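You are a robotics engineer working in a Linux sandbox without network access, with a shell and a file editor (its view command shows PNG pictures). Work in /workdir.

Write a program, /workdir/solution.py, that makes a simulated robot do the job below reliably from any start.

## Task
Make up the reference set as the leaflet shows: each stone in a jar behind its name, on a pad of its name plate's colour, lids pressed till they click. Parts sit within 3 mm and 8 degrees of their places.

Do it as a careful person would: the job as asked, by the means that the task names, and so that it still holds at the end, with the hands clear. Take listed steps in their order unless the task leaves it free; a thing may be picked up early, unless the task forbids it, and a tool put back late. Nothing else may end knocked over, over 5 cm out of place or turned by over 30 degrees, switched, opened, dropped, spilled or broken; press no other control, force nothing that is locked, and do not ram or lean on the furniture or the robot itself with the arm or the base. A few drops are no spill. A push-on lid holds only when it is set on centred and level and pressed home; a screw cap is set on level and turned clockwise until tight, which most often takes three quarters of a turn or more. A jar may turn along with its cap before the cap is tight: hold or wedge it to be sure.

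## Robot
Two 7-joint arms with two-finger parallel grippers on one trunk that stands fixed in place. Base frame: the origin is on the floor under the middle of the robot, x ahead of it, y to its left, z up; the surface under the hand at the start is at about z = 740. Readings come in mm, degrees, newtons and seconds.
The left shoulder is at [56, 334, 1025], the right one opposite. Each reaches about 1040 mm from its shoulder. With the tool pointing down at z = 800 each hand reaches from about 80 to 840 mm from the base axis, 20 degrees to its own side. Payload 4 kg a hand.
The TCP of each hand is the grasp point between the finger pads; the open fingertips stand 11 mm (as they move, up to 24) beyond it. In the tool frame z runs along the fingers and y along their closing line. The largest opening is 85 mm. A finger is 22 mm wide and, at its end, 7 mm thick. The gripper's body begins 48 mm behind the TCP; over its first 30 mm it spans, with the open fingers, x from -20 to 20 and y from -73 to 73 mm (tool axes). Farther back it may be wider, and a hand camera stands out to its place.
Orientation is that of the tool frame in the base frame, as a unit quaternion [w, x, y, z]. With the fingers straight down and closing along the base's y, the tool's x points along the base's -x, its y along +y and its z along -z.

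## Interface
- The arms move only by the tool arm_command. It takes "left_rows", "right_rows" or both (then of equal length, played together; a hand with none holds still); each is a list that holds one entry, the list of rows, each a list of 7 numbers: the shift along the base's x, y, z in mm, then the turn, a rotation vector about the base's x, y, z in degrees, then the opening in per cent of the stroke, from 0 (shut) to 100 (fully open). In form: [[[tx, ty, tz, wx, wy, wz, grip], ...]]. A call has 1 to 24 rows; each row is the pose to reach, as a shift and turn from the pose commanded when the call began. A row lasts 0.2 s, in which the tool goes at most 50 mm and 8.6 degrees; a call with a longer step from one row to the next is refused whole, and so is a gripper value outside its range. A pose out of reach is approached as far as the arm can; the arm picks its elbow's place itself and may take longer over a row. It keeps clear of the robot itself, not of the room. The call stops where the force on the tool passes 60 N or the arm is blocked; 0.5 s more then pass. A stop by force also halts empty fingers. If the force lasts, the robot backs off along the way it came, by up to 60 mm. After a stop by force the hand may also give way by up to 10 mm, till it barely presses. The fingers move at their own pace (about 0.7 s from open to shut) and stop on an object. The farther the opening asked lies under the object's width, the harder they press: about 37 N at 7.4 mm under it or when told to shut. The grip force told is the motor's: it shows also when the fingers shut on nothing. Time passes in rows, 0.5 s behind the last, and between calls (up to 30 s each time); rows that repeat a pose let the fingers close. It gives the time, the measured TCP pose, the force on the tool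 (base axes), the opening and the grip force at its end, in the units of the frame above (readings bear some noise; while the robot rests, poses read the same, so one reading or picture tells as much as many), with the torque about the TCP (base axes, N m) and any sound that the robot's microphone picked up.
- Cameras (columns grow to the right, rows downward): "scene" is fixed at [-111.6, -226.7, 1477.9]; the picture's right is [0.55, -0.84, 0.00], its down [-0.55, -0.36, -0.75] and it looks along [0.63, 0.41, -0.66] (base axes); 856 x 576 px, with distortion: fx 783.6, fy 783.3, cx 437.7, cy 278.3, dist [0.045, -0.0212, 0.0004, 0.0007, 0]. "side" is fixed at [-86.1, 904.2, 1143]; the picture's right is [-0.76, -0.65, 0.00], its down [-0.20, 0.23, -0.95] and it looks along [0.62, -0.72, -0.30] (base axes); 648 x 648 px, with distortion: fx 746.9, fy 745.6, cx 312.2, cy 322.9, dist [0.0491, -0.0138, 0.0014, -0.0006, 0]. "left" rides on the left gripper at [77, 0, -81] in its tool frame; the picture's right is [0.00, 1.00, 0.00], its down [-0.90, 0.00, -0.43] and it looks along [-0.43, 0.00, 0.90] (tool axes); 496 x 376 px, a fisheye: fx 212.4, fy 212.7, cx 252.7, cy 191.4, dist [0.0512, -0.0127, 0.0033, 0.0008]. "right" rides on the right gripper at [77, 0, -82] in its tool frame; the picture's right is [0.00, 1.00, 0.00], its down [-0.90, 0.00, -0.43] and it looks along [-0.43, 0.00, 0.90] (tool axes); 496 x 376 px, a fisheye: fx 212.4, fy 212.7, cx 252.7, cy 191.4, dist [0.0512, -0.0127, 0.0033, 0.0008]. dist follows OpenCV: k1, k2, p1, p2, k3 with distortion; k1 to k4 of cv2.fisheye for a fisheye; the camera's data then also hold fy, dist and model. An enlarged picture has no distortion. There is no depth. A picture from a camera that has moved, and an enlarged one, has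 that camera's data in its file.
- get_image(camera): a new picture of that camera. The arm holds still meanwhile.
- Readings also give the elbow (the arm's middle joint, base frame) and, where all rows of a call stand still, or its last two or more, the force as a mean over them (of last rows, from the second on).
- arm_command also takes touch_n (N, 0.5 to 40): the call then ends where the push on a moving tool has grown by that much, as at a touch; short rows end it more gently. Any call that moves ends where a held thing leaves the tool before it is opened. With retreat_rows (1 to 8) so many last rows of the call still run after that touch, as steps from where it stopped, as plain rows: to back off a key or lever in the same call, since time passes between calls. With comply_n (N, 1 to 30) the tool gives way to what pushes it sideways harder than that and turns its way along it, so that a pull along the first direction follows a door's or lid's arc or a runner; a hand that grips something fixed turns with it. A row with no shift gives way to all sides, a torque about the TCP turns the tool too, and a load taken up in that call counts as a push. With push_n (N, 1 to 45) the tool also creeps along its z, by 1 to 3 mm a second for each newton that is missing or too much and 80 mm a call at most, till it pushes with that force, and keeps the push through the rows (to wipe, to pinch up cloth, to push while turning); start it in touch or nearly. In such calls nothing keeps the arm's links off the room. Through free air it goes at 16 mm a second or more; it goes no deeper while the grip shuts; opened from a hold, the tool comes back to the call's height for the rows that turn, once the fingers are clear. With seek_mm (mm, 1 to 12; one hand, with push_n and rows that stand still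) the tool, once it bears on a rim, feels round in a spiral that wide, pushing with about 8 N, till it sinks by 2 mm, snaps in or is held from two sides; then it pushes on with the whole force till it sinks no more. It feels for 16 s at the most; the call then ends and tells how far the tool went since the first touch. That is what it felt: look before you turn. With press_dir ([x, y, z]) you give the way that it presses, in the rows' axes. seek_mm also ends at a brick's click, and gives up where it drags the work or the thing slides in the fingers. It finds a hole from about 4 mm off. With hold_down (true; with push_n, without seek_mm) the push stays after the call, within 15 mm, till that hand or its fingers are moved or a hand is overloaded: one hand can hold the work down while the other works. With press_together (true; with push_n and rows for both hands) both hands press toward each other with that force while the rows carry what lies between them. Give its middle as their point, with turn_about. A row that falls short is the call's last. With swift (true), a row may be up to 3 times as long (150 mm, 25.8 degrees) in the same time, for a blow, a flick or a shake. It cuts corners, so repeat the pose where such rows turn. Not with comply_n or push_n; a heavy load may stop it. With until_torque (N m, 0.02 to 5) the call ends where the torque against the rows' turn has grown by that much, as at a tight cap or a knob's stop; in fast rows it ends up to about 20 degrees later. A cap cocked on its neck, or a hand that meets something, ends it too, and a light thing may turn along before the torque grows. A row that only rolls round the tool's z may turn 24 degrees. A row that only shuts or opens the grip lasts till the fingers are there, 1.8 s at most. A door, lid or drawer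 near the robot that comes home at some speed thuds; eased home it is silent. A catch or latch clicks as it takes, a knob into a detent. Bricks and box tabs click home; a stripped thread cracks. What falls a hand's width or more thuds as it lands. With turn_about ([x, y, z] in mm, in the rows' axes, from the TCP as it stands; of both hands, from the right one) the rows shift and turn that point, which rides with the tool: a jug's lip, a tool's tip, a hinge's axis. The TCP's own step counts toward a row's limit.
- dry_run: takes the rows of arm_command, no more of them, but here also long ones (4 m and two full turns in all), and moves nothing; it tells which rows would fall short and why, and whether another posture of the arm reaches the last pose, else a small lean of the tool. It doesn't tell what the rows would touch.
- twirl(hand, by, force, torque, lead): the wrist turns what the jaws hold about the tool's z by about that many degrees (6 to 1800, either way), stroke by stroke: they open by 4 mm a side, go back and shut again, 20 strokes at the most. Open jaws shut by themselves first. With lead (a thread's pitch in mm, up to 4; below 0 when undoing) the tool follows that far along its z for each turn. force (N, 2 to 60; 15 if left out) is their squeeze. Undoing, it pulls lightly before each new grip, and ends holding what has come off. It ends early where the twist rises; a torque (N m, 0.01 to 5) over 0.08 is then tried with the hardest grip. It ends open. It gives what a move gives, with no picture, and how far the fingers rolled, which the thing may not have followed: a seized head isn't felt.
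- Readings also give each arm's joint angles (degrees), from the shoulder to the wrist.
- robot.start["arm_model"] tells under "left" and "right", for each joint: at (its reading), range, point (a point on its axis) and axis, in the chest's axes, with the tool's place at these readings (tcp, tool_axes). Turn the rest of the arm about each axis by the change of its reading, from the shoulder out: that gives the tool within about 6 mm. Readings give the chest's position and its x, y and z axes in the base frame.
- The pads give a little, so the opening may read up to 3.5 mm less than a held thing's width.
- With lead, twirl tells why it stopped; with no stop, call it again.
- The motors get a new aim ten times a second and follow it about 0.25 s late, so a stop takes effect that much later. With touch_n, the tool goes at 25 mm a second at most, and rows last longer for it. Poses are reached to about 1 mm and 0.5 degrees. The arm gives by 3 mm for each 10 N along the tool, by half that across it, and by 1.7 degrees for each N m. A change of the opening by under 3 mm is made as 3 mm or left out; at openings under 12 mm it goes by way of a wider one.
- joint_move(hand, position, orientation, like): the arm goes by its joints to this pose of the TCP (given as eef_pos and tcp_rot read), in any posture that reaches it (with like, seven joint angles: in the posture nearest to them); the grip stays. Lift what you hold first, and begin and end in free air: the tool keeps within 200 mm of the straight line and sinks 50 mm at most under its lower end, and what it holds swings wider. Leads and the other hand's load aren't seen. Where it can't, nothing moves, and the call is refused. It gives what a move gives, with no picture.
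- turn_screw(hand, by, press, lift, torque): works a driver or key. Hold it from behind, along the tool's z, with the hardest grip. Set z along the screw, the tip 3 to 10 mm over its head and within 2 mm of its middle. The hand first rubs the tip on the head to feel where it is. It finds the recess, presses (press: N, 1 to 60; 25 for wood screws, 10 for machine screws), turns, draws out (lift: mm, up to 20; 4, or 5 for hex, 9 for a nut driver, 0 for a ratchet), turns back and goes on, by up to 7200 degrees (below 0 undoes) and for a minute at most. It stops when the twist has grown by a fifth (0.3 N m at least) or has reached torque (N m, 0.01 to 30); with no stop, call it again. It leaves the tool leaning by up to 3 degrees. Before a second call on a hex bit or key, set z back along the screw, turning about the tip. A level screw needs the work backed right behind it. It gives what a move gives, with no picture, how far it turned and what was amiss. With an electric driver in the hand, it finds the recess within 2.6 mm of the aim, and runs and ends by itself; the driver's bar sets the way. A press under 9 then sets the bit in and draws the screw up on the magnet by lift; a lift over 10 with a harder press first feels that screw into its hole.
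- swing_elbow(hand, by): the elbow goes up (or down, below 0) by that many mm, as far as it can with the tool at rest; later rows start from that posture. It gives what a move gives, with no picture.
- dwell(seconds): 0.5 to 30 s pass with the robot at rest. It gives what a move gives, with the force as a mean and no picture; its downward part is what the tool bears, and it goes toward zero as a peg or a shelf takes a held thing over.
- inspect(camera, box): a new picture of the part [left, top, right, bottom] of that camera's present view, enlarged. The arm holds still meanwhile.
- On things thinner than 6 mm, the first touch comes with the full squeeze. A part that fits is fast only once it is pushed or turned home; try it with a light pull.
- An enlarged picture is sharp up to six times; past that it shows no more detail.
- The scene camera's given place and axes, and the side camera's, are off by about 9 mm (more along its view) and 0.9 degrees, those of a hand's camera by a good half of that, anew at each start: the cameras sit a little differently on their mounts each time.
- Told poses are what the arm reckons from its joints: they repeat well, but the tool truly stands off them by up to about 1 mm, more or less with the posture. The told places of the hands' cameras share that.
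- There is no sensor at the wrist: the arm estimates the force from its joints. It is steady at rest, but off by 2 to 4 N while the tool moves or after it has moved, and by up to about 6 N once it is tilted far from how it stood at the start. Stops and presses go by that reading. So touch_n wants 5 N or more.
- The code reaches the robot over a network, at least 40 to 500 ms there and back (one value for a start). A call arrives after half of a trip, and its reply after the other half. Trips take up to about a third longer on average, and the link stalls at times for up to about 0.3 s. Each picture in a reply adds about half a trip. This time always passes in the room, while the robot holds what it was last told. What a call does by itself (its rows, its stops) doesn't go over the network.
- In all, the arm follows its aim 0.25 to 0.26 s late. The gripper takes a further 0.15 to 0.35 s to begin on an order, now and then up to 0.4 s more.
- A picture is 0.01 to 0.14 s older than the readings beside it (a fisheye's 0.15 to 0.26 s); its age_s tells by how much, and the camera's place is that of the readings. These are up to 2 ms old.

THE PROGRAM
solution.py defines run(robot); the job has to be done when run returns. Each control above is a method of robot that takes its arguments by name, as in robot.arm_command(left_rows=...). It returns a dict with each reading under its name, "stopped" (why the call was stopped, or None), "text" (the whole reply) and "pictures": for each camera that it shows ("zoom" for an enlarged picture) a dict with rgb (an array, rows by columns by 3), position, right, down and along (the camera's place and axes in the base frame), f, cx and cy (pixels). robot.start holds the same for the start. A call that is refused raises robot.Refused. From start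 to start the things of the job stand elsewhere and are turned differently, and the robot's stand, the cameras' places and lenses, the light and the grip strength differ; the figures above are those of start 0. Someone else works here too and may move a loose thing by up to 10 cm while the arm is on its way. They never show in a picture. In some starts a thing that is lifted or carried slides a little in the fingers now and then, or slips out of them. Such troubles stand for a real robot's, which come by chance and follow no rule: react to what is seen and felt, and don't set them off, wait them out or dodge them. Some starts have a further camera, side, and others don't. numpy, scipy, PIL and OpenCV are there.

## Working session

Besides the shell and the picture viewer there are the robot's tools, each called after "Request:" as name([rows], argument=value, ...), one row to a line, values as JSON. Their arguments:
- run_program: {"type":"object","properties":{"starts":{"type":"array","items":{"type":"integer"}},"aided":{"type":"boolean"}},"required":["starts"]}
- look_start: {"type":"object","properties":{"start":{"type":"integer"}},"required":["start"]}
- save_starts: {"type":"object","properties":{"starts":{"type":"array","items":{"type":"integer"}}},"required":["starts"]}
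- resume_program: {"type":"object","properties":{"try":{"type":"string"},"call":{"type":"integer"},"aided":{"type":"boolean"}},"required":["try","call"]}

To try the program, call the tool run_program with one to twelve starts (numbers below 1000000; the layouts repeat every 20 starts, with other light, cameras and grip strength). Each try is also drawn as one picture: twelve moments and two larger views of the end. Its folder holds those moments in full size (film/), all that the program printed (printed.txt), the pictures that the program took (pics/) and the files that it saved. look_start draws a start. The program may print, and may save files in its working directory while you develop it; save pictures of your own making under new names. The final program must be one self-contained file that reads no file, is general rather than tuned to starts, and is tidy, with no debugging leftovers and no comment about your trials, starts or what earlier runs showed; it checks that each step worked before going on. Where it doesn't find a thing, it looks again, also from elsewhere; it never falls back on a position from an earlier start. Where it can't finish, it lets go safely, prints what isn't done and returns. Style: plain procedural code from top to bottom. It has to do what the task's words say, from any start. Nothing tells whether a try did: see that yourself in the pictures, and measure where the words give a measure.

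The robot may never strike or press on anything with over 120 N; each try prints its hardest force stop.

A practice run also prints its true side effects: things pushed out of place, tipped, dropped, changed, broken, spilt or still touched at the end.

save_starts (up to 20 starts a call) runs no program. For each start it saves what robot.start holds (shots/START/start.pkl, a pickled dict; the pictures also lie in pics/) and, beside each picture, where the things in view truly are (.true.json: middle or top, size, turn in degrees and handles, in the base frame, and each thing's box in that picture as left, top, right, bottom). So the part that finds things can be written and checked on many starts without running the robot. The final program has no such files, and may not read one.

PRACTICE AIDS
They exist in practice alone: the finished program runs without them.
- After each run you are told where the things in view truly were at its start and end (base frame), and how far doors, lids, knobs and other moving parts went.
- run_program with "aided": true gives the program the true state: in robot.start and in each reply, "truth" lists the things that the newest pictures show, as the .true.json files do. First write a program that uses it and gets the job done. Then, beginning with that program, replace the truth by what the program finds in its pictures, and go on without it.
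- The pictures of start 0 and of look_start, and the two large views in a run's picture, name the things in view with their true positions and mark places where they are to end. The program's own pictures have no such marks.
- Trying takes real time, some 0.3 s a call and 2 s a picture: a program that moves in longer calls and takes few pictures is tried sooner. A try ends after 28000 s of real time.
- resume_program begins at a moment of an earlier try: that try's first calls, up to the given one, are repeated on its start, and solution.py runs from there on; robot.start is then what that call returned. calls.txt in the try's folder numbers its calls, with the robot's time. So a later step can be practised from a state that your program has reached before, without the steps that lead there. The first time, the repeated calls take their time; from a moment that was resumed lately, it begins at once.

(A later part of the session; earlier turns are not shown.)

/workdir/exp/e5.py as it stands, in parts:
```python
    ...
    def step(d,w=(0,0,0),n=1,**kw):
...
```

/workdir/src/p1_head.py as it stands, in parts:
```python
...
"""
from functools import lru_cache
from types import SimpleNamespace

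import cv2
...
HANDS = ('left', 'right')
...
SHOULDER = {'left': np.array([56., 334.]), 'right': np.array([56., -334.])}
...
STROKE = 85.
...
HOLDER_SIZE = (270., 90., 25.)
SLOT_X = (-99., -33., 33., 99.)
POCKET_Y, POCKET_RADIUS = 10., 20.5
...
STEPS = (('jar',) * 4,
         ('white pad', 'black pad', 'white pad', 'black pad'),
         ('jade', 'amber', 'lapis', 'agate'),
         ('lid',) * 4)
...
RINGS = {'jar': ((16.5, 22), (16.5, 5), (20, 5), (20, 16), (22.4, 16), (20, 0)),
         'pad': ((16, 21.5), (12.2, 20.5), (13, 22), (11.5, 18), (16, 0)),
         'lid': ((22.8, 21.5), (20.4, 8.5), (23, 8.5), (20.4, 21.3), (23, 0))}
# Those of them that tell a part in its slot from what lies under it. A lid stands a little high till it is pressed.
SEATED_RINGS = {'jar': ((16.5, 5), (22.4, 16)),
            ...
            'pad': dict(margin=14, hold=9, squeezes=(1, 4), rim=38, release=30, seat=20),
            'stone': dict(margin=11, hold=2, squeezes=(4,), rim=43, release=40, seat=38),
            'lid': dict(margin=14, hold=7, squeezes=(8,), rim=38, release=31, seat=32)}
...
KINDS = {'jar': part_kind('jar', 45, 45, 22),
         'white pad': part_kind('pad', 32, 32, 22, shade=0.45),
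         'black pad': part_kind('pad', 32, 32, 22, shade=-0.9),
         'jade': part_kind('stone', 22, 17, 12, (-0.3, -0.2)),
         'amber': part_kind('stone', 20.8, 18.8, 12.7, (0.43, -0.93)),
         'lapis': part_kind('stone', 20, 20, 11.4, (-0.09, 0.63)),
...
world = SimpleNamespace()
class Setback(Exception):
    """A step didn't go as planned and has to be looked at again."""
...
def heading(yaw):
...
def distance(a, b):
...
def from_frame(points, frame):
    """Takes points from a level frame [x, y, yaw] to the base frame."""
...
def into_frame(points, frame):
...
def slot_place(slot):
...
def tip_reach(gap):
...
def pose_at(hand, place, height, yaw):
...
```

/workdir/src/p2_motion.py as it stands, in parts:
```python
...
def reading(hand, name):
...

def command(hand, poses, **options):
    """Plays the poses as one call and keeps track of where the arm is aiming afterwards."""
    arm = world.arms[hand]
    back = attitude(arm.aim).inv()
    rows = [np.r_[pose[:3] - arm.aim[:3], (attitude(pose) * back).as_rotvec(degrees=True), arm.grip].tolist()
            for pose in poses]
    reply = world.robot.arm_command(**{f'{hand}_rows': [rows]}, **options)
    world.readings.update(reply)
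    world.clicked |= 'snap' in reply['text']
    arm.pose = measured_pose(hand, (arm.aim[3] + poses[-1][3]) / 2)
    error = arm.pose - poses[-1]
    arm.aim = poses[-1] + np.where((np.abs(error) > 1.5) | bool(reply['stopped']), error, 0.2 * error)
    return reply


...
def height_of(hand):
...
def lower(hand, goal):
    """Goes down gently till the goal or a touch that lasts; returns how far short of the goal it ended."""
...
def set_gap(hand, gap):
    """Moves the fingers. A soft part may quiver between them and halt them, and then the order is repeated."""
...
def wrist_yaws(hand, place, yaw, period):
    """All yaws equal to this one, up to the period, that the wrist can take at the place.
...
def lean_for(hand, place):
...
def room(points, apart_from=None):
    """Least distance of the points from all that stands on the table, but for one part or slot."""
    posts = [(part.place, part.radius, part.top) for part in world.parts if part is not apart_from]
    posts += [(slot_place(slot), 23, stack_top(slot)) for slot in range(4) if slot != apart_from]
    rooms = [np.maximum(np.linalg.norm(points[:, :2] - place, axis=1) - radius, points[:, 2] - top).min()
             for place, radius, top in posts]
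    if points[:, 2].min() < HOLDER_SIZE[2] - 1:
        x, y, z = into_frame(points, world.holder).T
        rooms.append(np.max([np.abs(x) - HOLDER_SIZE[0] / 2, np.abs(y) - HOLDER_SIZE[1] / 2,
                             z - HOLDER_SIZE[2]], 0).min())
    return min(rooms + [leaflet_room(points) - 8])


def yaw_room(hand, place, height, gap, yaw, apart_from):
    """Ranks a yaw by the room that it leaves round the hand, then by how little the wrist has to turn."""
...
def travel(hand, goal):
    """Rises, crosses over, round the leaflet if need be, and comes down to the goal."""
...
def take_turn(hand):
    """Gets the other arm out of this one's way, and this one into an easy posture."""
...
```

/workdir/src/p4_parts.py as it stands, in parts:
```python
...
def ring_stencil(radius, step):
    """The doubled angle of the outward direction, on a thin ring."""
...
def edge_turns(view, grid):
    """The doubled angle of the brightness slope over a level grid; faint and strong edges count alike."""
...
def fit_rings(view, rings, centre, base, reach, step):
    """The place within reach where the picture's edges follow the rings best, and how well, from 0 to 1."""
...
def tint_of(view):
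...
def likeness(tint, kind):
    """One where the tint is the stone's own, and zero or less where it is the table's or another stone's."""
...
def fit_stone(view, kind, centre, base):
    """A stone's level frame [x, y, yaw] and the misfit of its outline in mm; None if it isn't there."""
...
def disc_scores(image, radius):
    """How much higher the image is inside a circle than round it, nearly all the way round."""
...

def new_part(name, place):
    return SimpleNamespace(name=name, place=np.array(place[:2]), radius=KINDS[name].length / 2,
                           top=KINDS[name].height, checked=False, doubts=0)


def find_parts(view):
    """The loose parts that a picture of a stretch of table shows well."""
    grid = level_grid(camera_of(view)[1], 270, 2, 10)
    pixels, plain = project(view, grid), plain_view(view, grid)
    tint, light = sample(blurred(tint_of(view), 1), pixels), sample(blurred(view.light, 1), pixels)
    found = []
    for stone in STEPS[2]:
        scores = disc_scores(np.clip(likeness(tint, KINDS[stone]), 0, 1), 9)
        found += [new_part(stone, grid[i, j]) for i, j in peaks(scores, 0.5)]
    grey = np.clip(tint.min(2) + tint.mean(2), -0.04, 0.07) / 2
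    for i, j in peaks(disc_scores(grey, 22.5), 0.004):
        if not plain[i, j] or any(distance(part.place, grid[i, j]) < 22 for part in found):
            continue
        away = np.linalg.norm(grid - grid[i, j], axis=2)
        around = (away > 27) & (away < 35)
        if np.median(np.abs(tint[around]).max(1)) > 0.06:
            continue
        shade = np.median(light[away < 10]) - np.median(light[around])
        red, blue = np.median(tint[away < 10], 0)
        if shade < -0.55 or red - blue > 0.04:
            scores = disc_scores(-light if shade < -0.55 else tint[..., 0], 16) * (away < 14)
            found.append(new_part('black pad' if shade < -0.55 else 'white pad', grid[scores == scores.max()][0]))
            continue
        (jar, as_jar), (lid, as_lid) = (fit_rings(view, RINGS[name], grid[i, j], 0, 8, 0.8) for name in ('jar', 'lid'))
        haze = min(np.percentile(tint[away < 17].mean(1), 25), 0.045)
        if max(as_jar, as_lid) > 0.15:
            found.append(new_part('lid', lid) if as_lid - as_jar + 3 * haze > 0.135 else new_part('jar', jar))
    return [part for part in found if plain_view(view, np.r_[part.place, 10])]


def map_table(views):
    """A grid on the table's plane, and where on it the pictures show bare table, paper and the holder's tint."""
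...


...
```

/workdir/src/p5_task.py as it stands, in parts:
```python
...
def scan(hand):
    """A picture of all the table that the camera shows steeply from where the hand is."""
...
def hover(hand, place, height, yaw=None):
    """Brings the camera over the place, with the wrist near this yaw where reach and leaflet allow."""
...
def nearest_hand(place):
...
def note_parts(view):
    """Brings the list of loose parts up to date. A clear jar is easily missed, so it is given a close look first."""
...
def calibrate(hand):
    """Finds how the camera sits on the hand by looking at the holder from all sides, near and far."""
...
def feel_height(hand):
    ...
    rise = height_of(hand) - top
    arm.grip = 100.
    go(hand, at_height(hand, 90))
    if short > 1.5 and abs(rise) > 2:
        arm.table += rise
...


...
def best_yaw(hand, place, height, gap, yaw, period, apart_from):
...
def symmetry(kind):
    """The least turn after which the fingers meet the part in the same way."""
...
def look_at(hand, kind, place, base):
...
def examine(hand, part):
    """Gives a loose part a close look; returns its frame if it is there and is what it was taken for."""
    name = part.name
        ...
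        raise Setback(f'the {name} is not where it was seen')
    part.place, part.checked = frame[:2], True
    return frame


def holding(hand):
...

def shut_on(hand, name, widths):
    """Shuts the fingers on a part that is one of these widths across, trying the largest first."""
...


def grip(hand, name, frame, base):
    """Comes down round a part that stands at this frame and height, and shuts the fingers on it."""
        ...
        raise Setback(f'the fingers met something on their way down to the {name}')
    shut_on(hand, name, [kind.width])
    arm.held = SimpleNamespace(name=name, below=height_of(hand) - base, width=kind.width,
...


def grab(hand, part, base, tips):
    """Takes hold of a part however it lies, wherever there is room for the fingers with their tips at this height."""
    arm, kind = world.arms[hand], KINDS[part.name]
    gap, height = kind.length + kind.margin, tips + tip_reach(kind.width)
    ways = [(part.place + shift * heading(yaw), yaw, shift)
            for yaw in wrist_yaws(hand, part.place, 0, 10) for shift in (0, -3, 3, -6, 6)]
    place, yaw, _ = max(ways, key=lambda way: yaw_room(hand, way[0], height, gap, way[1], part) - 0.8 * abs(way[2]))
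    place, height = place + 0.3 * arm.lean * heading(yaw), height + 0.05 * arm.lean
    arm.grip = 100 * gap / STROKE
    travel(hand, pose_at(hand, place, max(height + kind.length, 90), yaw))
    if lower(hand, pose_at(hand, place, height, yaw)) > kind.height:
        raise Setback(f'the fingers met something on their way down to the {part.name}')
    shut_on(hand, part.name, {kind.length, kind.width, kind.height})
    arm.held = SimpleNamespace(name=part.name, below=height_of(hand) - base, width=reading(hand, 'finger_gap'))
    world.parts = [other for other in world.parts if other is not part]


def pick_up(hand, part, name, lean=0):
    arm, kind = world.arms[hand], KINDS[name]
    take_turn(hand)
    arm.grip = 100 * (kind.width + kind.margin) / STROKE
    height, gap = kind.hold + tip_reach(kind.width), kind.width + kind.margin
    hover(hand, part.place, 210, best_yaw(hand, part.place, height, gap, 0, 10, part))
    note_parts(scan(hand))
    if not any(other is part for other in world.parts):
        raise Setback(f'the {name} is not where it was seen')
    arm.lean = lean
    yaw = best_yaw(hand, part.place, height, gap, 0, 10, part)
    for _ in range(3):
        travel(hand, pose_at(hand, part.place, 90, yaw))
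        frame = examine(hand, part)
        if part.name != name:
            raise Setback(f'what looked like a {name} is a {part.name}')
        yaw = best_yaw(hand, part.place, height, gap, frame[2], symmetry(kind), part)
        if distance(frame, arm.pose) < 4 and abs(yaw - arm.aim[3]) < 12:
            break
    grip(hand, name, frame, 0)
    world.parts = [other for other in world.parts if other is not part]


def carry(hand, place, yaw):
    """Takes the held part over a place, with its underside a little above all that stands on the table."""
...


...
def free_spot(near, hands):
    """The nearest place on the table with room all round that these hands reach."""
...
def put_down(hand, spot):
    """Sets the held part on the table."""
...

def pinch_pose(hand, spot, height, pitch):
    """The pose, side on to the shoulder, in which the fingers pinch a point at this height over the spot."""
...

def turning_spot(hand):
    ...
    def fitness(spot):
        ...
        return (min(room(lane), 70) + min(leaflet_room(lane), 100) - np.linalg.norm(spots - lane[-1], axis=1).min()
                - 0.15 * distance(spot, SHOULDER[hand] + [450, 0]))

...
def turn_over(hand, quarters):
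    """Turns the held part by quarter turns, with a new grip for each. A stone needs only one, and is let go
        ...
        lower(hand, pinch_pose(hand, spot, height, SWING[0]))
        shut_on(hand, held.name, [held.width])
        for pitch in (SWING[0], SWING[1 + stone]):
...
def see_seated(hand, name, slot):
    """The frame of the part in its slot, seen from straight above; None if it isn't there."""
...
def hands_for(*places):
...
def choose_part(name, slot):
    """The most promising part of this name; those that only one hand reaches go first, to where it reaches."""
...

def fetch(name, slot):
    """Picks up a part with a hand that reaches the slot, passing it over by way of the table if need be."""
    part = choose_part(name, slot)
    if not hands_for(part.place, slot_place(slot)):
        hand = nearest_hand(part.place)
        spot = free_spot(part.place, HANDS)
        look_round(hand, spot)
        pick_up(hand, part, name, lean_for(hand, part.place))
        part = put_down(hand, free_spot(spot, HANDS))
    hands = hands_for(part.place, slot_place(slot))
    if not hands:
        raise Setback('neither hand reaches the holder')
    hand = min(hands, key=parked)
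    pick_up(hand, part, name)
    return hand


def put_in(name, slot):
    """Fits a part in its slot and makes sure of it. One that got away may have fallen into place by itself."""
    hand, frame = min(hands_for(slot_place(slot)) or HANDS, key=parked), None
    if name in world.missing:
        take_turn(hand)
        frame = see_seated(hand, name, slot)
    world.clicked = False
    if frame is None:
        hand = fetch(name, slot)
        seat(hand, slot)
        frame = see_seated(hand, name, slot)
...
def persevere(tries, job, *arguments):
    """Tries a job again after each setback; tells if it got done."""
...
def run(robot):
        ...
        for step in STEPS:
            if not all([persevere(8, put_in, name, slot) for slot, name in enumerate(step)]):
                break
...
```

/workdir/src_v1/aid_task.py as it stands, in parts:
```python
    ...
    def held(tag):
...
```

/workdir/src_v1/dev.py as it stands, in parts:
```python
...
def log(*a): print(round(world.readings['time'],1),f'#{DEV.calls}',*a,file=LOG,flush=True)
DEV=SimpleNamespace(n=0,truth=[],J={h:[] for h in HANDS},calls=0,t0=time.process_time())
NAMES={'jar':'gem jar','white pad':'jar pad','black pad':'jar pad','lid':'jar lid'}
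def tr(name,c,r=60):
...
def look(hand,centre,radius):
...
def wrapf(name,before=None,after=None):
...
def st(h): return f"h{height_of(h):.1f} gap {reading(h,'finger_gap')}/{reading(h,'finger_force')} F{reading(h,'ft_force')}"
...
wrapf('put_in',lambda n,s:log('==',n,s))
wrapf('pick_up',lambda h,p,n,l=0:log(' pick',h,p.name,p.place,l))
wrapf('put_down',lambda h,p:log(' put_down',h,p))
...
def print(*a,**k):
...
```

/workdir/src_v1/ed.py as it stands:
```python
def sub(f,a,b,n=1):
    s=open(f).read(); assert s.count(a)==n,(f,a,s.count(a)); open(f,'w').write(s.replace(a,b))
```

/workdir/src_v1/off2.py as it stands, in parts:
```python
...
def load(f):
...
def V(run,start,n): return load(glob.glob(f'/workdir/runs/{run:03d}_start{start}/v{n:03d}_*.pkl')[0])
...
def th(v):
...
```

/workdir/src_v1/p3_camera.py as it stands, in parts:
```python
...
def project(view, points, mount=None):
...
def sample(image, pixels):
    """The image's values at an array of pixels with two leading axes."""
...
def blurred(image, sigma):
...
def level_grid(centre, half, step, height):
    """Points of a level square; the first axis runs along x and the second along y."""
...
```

```bash
cd /workdir/src; grep -n -A6 "def holder_views" throw.py; python3 - <<'E'
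from ed import sub
sub('p1_head.py',"rim=43, release=40, seat=38)","rim=43, release=40, seat=37.5)")
sub('p1_head.py','''# Those of them that tell''','''UPTURNED_RINGS = {'jar': tuple((radius, 22 - height) for radius, height in RINGS['jar']),
                  'pad': ((16, 22), (16, 0)),
                  'lid': tuple((radius, 24 - height) for radius, height in RINGS['lid'])}
# Those of them that tell''')
sub('p4_parts.py','''def map_table(views):''','''def stray_scores(view, kind, grid):
    """How much each point of a level grid looks like the middle of such a part, however it lies: about 0 to 1."""
    if kind.family == 'stone':
        tint = sample(blurred(tint_of(view), 1), project(view, grid))
        return disc_scores(np.clip(likeness(tint, kind), 0, 1), 9)
    if kind.family == 'pad':
        return disc_scores(sample(blurred(view.light, 1), project(view, grid + [0, 0, 5])) / kind.shade, 16)
    turns = [(edge_turns(view, grid + [0, 0, height - 12]), ring_stencil(radius, 2))
             for radius, height in STRAY_RINGS[kind.family]]
    return 2.4 * np.mean([cv2.filter2D(turn[..., 0], -1, stencil[..., 0]) + cv2.filter2D(turn[..., 1], -1, stencil[..., 1])
                          for turn, stencil in turns], 0)


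def map_table(views):''')
E
cat > t18.py <<'E'
from off2 import *
import off2
D=pickle.load(open('/workdir/v/stray.pkl','rb'))
def sweep(vs,name,excl):
    kind=KINDS[name]; H=np.arange(28,53,3); grid=level_grid(world.holder,180,2,0); x,y,_=into_frame(grid,world.holder).transpose(2,0,1)
    S=np.array([np.mean([stray_scores(v,kind,grid+[0,0,h]) for v in vs],0) for h in H])
    ok=(np.abs(x)<140)&(np.abs(y)<50)
    for sl in excl: ok&=np.hypot(x-SLOT_X[sl],y-10)>13
    S=S*ok; k,i,j=np.unravel_index(S.argmax(),S.shape); return S.max(),x[i,j],y[i,j],H[k]
def views(s,n):
    vs=[V(24,s,k) for k in(n-2,n-1,n)]; world.holder=world.holder if th(vs[1]) is None else th(vs[1]); return vs
POS={(40,123):(-64,-33,37),(42,120):(35,29,47),(42,135):(40,23,47),(44,68):(5,-23,36),(44,85):(-27,-29,37),(44,93):(-53,23,37),(46,46):(49,31,36),(49,129):(-57,-25,43),(50,61):(-54,15,39),(53,114):(31,25,47),(53,120):(-7,-29,37)}
NEG=[(40,117),(44,62),(48,123),(48,135),(49,117),(49,123),(50,37),(50,43),(50,49),(53,108),(42,114)]
nm={(s,n):name for s,n,name,o in D}
if sys.argv[1]=='rings':
  for tag,R in dict(two=dict(jar=((22,20),(22,4)),lid=((22,20),(22,4))),own=RINGS,mix=dict(jar=((20,20),(20,4),(22.4,16),(16.5,5)),lid=((22.5,22),(22,8),(22.5,2))),top=dict(jar=((21,17),(18.5,5)),lid=((22.5,22),(21.5,9)))).items():
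    off2.STRAY_RINGS=R; P=[];N=[]
    for k in POS:
        r=sweep(views(*k),nm[k],range(4)); P.append(f'{r[0]:.2f}/{np.hypot(r[1]-POS[k][0],r[2]-POS[k][1]):.0f}/{r[3]-POS[k][2]}'[1:])
    for k in NEG: N.append(sweep(views(*k),nm[k],range(4))[0])
    print(tag,*P,'NEG',np.sort(N)[-4:])
else:
  for s,n,name,o in D[::4]+[d for d in D if 'pad' in d[2]]:
    vs=views(s,n); print(name[:3],''.join(map(str,world.layers)),*[f'{sweep(vs,p,[k for k in range(4) if STEPS[1][k]==p and world.layers[k]>1])[0]:.2f}' for p in STEPS[1][:2]],end=' | ')
E
python3 t18.py rings; python3 t18.py pads
```

```text
4:def holder_views(hand):
5-    out=[]
6-    for x in (-100,0,100):
7-        hover(hand,from_frame([x,0],world.holder),190,min((world.holder[2]+90,world.holder[2]-90),key=lambda y:abs(wrap(y-world.arms[hand].aim[3]))))
8-        out.append(look(hand,np.r_[from_frame([x/2,0],world.holder),25],150))
9-    return out
10-def throw(name,slot):
two .02/0/3 .57/2/2 .57/0/2 .55/1/-5 .98/1/0 .11/1/0 .67/1/7 .57/4/-6 .98/2/7 .61/5/2 .82/2/6 NEG [0.43 0.44 0.45 0.51]
own .84/0/0 .50/4/2 .50/0/2 .38/3/1 .85/1/-3 .94/1/0 .52/1/-2 .52/6/-6 .84/2/1 .55/5/2 .73/2/6 NEG [0.39 0.43 0.44 0.47]
mix .96/0/0 .56/4/2 .57/0/2 .44/2/-2 .02/1/-3 .12/1/0 .58/1/-2 .56/6/-3 .97/2/1 .61/5/5 .77/2/12 NEG [0.41 0.47 0.48 0.49]
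top .03/0/-3 .58/4/-1 .57/0/-1 .48/3/-2 .01/1/-6 .11/1/-6 .61/2/1 .57/4/-12 .99/2/-5 .62/5/-4 .81/2/3 NEG [0.41 0.44 0.45 0.49]
lid 3333 0.23 0.22 | jad 2222 0.48 0.44 | jad 2222 0.53 0.45 | lid 3333 0.38 0.15 | jar 0000 0.28 0.66 | whi 2111 0.72 0.92 | aga 2111 0.66 0.89 | lid 1000 0.43 0.13 | amb 2222 0.54 0.47 | aga 2222 0.54 0.48 | aga 3222 0.30 0.45 | lid 3222 0.28 0.42 | aga 3222 0.28 0.42 | lid 3222 0.31 0.44 | lid 1000 0.30 0.14 | lap 2222 0.48 0.44 | lid 3333 0.19 0.17 | bla 2111 0.49 0.91 | whi 2111 0.72 0.92 | 
```

```bash
cd /workdir/src; python3 - <<'E'
from ed import sub
sub('p4_parts.py','''    turns = [(edge_turns(view, grid + [0, 0, height - 12]), ring_stencil(radius, 2))
             for radius, height in STRAY_RINGS[kind.family]]
    return 2.4 * np.mean([cv2.filter2D(turn[..., 0], -1, stencil[..., 0]) + cv2.filter2D(turn[..., 1], -1, stencil[..., 1])
                          for turn, stencil in turns], 0)
''','''    turns = edge_turns(view, grid + [0, 0, 8]) + edge_turns(view, grid - [0, 0, 8])
    return 1.25 * sum(cv2.filter2D(turns[..., k], -1, ring_stencil(22, 2)[..., k]) for k in (0, 1))


def find_stray(views, name, slot):
    """The middle of such a part that lies on the holder other than in a slot where it belongs; None if there is none."""
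    kind, grid = KINDS[name], level_grid(world.holder, 180, 2, 0)
    x, y, _ = into_frame(grid, world.holder).transpose(2, 0, 1)
    wanted = (np.abs(x) < HOLDER_SIZE[0] / 2 + 5) & (np.abs(y) < HOLDER_SIZE[1] / 2 + 5)
    for other, middle in enumerate(SLOT_X):
        if kind.family in ('jar', 'lid') or name == STEPS[1][other] and other != slot:
            wanted &= np.hypot(x - middle, y - POCKET_Y) > (20 if kind.family == 'pad' else 13)
    points = np.array([grid + [0, 0, height] for height in range(28, 53, 3)])
    scores = wanted * np.array([np.mean([stray_scores(view, kind, level) for view in views], 0) for level in points])
    return points[scores > scores.max() - 0.02].mean(0) if scores.max() > 0.55 else None
'''.replace("return points[scores > scores.max() - 0.02].mean(0) if scores.max() > 0.55 else None","return points[scores == scores.max()][0] if scores.max() > 0.55 else None"))
sub('p4_parts.py','''    return SimpleNamespace(name=name, place=np.array(place[:2]), radius=KINDS[name].length / 2,
                           top=KINDS[name].height, checked=False, doubts=0)''','''    return SimpleNamespace(name=name, place=np.array(place[:2]), yaw=0., checked=False, doubts=doubts)''')
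sub('p4_parts.py','def new_part(name, place):','def new_part(name, place, doubts=0):')
sub('p2_motion.py','''    posts = [(part.place, part.radius, part.top) for part in world.parts if part is not apart_from]
''','''    posts = [(part.place, KINDS[part.name].length / 2, KINDS[part.name].height)
             for part in world.parts if part is not apart_from]
''')
sub('p4_parts.py','''        if max(as_jar, as_lid) > 0.15:
            found.append(new_part('lid', lid) if as_lid - as_jar + 3 * haze > 0.135 else new_part('jar', jar))
''','''        jars_in = min(world.layers) > 0
        if max(as_jar, as_lid) > 0.15:
            is_lid = jars_in or as_lid - as_jar + 3 * haze > 0.135
            found.append(new_part('lid', lid) if is_lid else new_part('jar', jar))
        elif ('lid' if jars_in else 'jar') in world.missing:
            found.append(new_part('lid' if jars_in else 'jar', grid[i, j], doubts=1))
''')
s=open('p5_task.py').read()
a=s.index('def shut_on('); b=s.index('def grip(')
s=s[:a]+'''def shut_on(hand, name, widths, most):
    """Shuts the fingers on a part, for each of these widths in turn till they hold something no wider than most."""
    kind, opening = KINDS[name], reading(hand, 'finger_gap')
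    for width in widths:
        gaps = [set_gap(hand, width - squeeze) for squeeze in kind.squeezes + kind.squeezes[-1:]]
        if holding(hand):
            break
    if not holding(hand) or gaps[-1] > most or abs(gaps[-1] - gaps[-2]) > 1.3:
        set_gap(hand, opening)
        raise Setback(f'the fingers did not get a steady hold of the {name}')


'''+s[b:]
a=s.index('def grab('); b=s.index('def carry(')
s=s[:a]+'''def grab(hand, part, base, tips):
    """Takes hold of a part however it lies, wherever there is room for the fingers with their tips at this height."""
    arm, kind = world.arms[hand], KINDS[part.name]
    gap, height = kind.length + kind.margin, tips + tip_reach(kind.width)

    def fitness(way):
        yaw, shift = way
        return (yaw_room(hand, part.place + shift * heading(yaw), height, gap, yaw, part) - 0.8 * abs(shift)
                + 1.5 * heading(2 * (yaw - part.yaw))[0] * (symmetry(kind) == 180))

    yaw, shift = max(product(wrist_yaws(hand, part.place, 0, 10), (0, -3, 3, -6, 6)), key=fitness)
    place, height = part.place + (shift + 0.3 * arm.lean) * heading(yaw), height + 0.05 * arm.lean
    arm.grip = 100 * gap / STROKE
    part.doubts += 1
    travel(hand, pose_at(hand, place, max(height + kind.length, 90), yaw))
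    if lower(hand, pose_at(hand, place, height, yaw)) > kind.height - kind.hold:
        raise Setback(f'the fingers met something on their way down to the {part.name}')
    shut_on(hand, part.name, (kind.width, kind.height), np.hypot(kind.length, kind.height) + 2)
    arm.held = SimpleNamespace(name=part.name, below=height_of(hand) - base, width=reading(hand, 'finger_gap'))
    forget(part)


def forget(part):
    world.parts = [other for other in world.parts if other is not part]


def grip_yaw(hand, part, period):
    """The best yaw for gripping a part on the table, and the room that it leaves round the hand."""
    kind = KINDS[part.name]
    grip_at = hand, part.place, kind.hold + tip_reach(kind.width), kind.width + kind.margin
    yaw = best_yaw(*grip_at, part.yaw, period, part)
    return yaw, yaw_room(*grip_at, yaw, part)


def sight(hand, part):
    """Makes sure from above that a part is still where it was seen."""
    take_turn(hand)
    kind = KINDS[part.name]
    world.arms[hand].grip = 100 * (kind.width + kind.margin) / STROKE
    hover(hand, part.place, 210, grip_yaw(hand, part, 10)[0])
    note_parts(scan(hand))
    if not any(other is part for other in world.parts):
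        raise Setback(f'the {part.name} is not where it was seen')


def approach(hand, part, name):
    """Brings the open fingers over an upright part, turned for gripping it; tells if there is room for them."""
    arm, (yaw, _) = world.arms[hand], grip_yaw(hand, part, 10)
    for _ in range(3):
        travel(hand, pose_at(hand, part.place, 90, yaw))
        examine(hand, part)
        if part.name != name:
            raise Setback(f'what looked like a {name} is a {part.name}')
        yaw, leeway = grip_yaw(hand, part, symmetry(KINDS[name]))
        if distance(part.place, arm.pose) < 4 and abs(yaw - arm.aim[3]) < 12:
            break
    return leeway > 1


'''+s[b:]
a=s.index('def fetch('); b=s.index('def put_in(')
s=s[:a]+'''def fetch(name, slot):
    """Picks up a part with a hand that reaches the slot. One that is out of that hand's reach, or hemmed in,
    is first moved to a free place, and one that has fallen over is set upright."""
    for _ in range(4):
        part = choose_part(name, slot)
        hands = hands_for(part.place, slot_place(slot))
        hand = min(hands, key=parked) if hands else nearest_hand(part.place)
        spot = free_spot(part.place, HANDS)
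        if not hands:
            look_round(hand, spot)
        sight(hand, part)
        world.arms[hand].lean = lean_for(hand, part.place)
        quarters = quarters_off(hand, part, name) if name in world.missing else 0
        if not quarters and approach(hand, part, name) and hands:
            grip(hand, name, np.r_[part.place, part.yaw], 0)
            forget(part)
            return hand
        grab(hand, part, 0, KINDS[name].hold)
        if quarters and not world.arms[hand].lean:
            turn_over(hand, quarters)
        else:
            put_down(hand, free_spot(spot, HANDS))
    raise Setback(f'the {name} could not be brought to hand')


'''+s[b:]
a=s.index('def pinch_pose(')
s=s[:a]+'''def clear_holder(name, slot):
    """If the table holds too few of these parts, looks for one on the holder and moves it to the table."""
    kind = KINDS[name]
    lacking = sum(step[other] == name for other in range(4) for step in STEPS[world.layers[other]:])
    if sum(part.name == name and not part.doubts for part in world.parts) >= lacking:
        return
    hand, views = nearest_hand(world.holder), []
    take_turn(hand)
    for along in (-100, 0, 100):
        hover(hand, from_frame([along, 0], world.holder), 190)
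        views.append(look(hand, np.r_[from_frame([along / 2, 0], world.holder), HOLDER_SIZE[2]], 150))
    middle = find_stray(views, name, slot)
    if middle is not None:
        hand = min(hands_for(middle) or HANDS, key=parked)
        on_jar = any(distance(middle, slot_place(other)) < 24 and world.layers[other] for other in range(4))
        tips = max(KINDS['pad'].rim + 1 if on_jar else HOLDER_SIZE[2] + 2, middle[2] - 8)
        take_turn(hand)
        grab(hand, new_part(name, middle), max(HOLDER_SIZE[2], tips - 0.8 * kind.height), tips)
        put_down(hand, free_spot(middle, HANDS))


def quarters_off(hand, part, name):
    """By how many quarter turns a part is off standing upright, judged from two sides."""
    kind, (yaw, _), views = KINDS[name], grip_yaw(hand, part, 10), []
    for turn in (90, 0):
        travel(hand, pose_at(hand, part.place, 90, best_yaw(hand, part.place, 90, STROKE, yaw + turn, 180, part)))
        views.append(look_at(hand, kind, part.place, 0))

    def score(rings):
        return np.mean([fit_rings(view, rings, part.place, 0, 9, 0.3)[1] for view in views])

    if kind.family == 'stone':
        frames, errors = zip(*(fit_stone(view, kind, part.place, 0) for view in views))
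        if max(errors) == np.inf:
            return 0
        part.place, part.yaw = frames[1][:2], frames[1][2]
        return 2 if max(errors) > 0.12 else 0
    upright, upturned = max(score(RINGS[kind.family]), score(RINGS['lid'])), score(UPTURNED_RINGS[kind.family])
    if upright > 0.34 or upright > max(0.225, upturned):
        return 0
    part.name = name
    return 2 if upturned > 0.28 else 1


'''+s[a:]
open('p5_task.py','w').write(s)
sub('p5_task.py',"shut_on(hand, name, [kind.width])","shut_on(hand, name, [kind.width], kind.width + 2.5)")
sub('p5_task.py',"shut_on(hand, held.name, [held.width])","shut_on(hand, held.name, [kind.width], held.width + 4)")
sub('p5_task.py','''    """Gives a loose part a close look; returns its frame if it is there and is what it was taken for."""''','''    """Gives a loose part a close look, and notes what it is and just how it stands."""''')
sub('p5_task.py','''    part.place, part.checked = frame[:2], True
    return frame
''','''    part.place, part.yaw, part.checked = frame[:2], frame[2], True
''')
sub('p5_task.py','''        frame = see_seated(hand, name, slot)
    world.clicked = False
''','''        frame = see_seated(hand, name, slot)
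        if frame is None:
            clear_holder(name, slot)
    world.clicked = False
''')
sub('p5_task.py','''        arm.grip = 100.
        command(hand, [arm.aim + np.r_[shift * heading(yaw), 0, 0, 0, 0] for shift in (42, 84, 126)])
''','''        poses = [arm.aim + np.r_[shift * heading(yaw), 0, 0, 0, 0] for shift in (30, 70, 110, 150)]
        command(hand, poses, [arm.grip, 60., 60., 60.])
''')
sub('p2_motion.py','''def command(hand, poses, **options):''','''def command(hand, poses, grips=None, **options):''')
sub('p2_motion.py','''as_rotvec(degrees=True), arm.grip].tolist()
            for pose in poses]''','''as_rotvec(degrees=True), grip].tolist()
            for pose, grip in zip(poses, grips or [arm.grip] * len(poses))]''')
sub('p5_task.py','- 0.15 * distance(spot, SHOULDER[hand] + [450, 0]))','- 0.25 * distance(spot, SHOULDER[hand] + [450, 0]))')
sub('p5_task.py','persevere(8, put_in','persevere(14, put_in')
sub('p1_head.py','from functools import lru_cache\n','from functools import lru_cache\nfrom itertools import product\n')
sub('dev.py',"wrapf('pick_up',lambda h,p,n,l=0:log(' pick',h,p.name,p.place,l))","""wrapf('sight',lambda h,p:log(' pick',h,p.name,p.place,p.doubts))
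wrapf('grab',lambda h,p,b,t:log(' GRAB',h,p.name,p.place,b,t),lambda r,h,p,b,t:log(' grabbed',st(h)))
wrapf('turn_over',lambda h,q:log(' TURN',h,q))
wrapf('turning_spot',None,lambda r,h:log(' spot',h,r))
wrapf('quarters_off',None,lambda r,h,p,n:log(f' QUARTERS v{DEV.n}',r,n,tr(n,p.place,20)))
wrapf('find_stray',None,lambda r,v,n,s:log(f' STRAY v{DEV.n}',n,r if r is None else (r,into_frame(r,world.holder),tr(n,r,30))))""")
E
cat > drop.py <<'E'

# ================= fault injection: lets go of parts on the way, to practise the recovery
DEV.rng=np.random.default_rng(int(time.time()*1000)%2**31); DEV.dropped=set(); DEV.slot=None
_put_in=put_in
def put_in(n,s):
    DEV.slot=(n,s); return _put_in(n,s)
_carry=carry
def carry(hand,place,yaw):
    arm=world.arms[hand]
    if DEV.slot in DEV.dropped or distance(place,arm.aim)<50 or KINDS[arm.held.name].family not in DROP_KINDS: return _carry(hand,place,yaw)
    DEV.dropped.add(DEV.slot)
    if DEV.rng.random()>DROP_RATE: return _carry(hand,place,yaw)
    global move
    _move=move
    def bad(hand,goal,step=40.,**o):
        global move
        start=arm.aim; span=goal-start
        if np.linalg.norm(span[:2])<30: return _move(hand,goal,step,**o)
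        move=_move
        count=int(np.ceil(max(np.linalg.norm(span[:3])/step,np.linalg.norm(span[3:])/8,1)))
        far=np.linalg.norm(span[:2])
        k=int(np.clip(round(count*(1-DEV.rng.uniform(0,DROP_ROWS)/far)-1.5),0,min(count,19)))
        poses=[start+span*min(i+1,count)/count for i in range(k+4)]
        command(hand,poses,[arm.grip]*k+[100*(KINDS[arm.held.name].width+3)/STROKE]*4)
        log('DROP',arm.held.name,'row',k,'of',count,'at',into_frame(arm.pose[:2],world.holder)); DEV.after=arm.held.name
        return 'injected drop'
    move=bad
    try: _carry(hand,place,yaw)
    finally: move=_move
_lr=look_round
def look_round(hand,place):
    _lr(hand,place)
    if getattr(DEV,'after',None):
        log('LANDED',DEV.after,f'v{DEV.n}',[(into_frame(t['centre'][:2],world.holder).round().tolist(),t['centre'][2]-740,t['tilt']) for t in DEV.truth if NAMES.get(DEV.after,DEV.after) in t['name'] and distance(t['centre'],place)<130 and not(t['tilt']<2 and abs(t['centre'][2]-740-KINDS[DEV.after].seat-KINDS[DEV.after].height/2)<1.5 and any(distance(t['centre'],slot_place(s))<3 and world.layers[s]>[DEV.after in q for q in STEPS].index(True) for s in range(4)))]); DEV.after=None
E
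cat > ../ev.sh <<'E'
#!/bin/bash
for d in /workdir/runs/$1_start${4:-*}; do echo "#### ${d##*/} $(grep -h 'end cpu' $d/log.txt | cut -d' ' -f1,2)"; grep -E "CRASH|Error|calibrate.*False|Setback|LANDED|STRAY|QUARTERS v[0-9]* [12]|QUARTERS.* [1-9][0-9]+\)|GRAB|JOINT|SEEK|thud|TAKE|survey [1-9]|not done|holder v.*False|pressed False|passed its" $d/log.txt | grep -v "injected drop" | sed 's/^[0-9.]* //; s/PRINT Setback//; s/array//g; s/np.float64//g; s/\.0\b//g; s/\.[0-9][0-9]*//g; s/  */ /g; s/the //g' | cut -c1-${2:-110} | awk '{k=$0; sub(/^[^ ]* /,"",k); if(k==p){n++}else{print}; p=k}' | head -${3:-14}; done
E
./build.sh drop 0.3 110
```

```text
1622 ../solution.py
```

```bash
cd /workdir; ls; ls src; wc -l src/*.py; cat src/build.sh; cat ev.sh
```

```text
__pycache__
cl.py
ev.sh
exp
final_v1.py
mont.py
pics
runs
shots
solution.py
src
src_v1
start0
summ.py
v
aid_task.py
build.sh
dev.py
drop.py
ed.py
flip.py
off.py
off2.py
p1_head.py
p2_motion.py
p3_camera.py
p4_parts.py
p5_task.py
padstat.py
prof.py
seatstat.py
strayset.py
t1.py
t10.py
t11.py
t12.py
t13.py
t14.py
t15.py
t16.py
t17.py
t18.py
t19.py
t2.py
t20.py
t21.py
t22.py
t23.py
t3.py
t4.py
t5.py
t6.py
t7.py
t8.py
t9.py
throw.py
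   160 src/aid_task.py
   104 src/dev.py
    34 src/drop.py
     2 src/ed.py
    42 src/flip.py
    37 src/off.py
    27 src/off2.py
   142 src/p1_head.py
   227 src/p2_motion.py
   235 src/p3_camera.py
   202 src/p4_parts.py
   677 src/p5_task.py
    10 src/padstat.py
    12 src/prof.py
    17 src/seatstat.py
    22 src/strayset.py
    17 src/t1.py
    17 src/t10.py
    14 src/t11.py
    19 src/t12.py
     9 src/t13.py
    14 src/t14.py
     8 src/t15.py
    13 src/t16.py
    13 src/t17.py
    24 src/t18.py
    14 src/t19.py
    17 src/t2.py
    26 src/t20.py
    17 src/t21.py
    22 src/t22.py
    13 src/t23.py
    14 src/t3.py
    11 src/t4.py
    37 src/t5.py
    40 src/t6.py
     9 src/t7.py
    26 src/t8.py
    23 src/t9.py
    30 src/throw.py
  2397 total
#!/bin/bash
cd /workdir/src
if [ "$1" = final ]; then cat p[1-9]_*.py > ../solution.py; else cat p[1-9]_*.py dev.py > ../solution.py; fi
if [ "$1" = drop ]; then (echo "DROP_RATE,DROP_ROWS,DROP_KINDS=$2,$3,'${4:-jar pad stone lid}'"; cat drop.py) >> ../solution.py; fi
python3 -m py_compile ../solution.py && wc -l ../solution.py
python3 -m pyflakes ../solution.py 2>/dev/null | head
#!/bin/bash
for d in /workdir/runs/$1_start${4:-*}; do echo "#### ${d##*/} $(grep -h 'end cpu' $d/log.txt | cut -d' ' -f1,2)"; grep -E "CRASH|Error|calibrate.*False|Setback|LANDED|STRAY|QUARTERS v[0-9]* [12]|QUARTERS.* [1-9][0-9]+\)|GRAB|JOINT|SEEK|thud|TAKE|survey [1-9]|not done|holder v.*False|pressed False|passed its" $d/log.txt | grep -v "injected drop" | sed 's/^[0-9.]* //; s/PRINT Setback//; s/array//g; s/np.float64//g; s/\.0\b//g; s/\.[0-9][0-9]*//g; s/  */ /g; s/the //g' | cut -c1-${2:-110} | awk '{k=$0; sub(/^[^ ]* /,"",k); if(k==p){n++}else{print}; p=k}' | head -${3:-14}; done
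```

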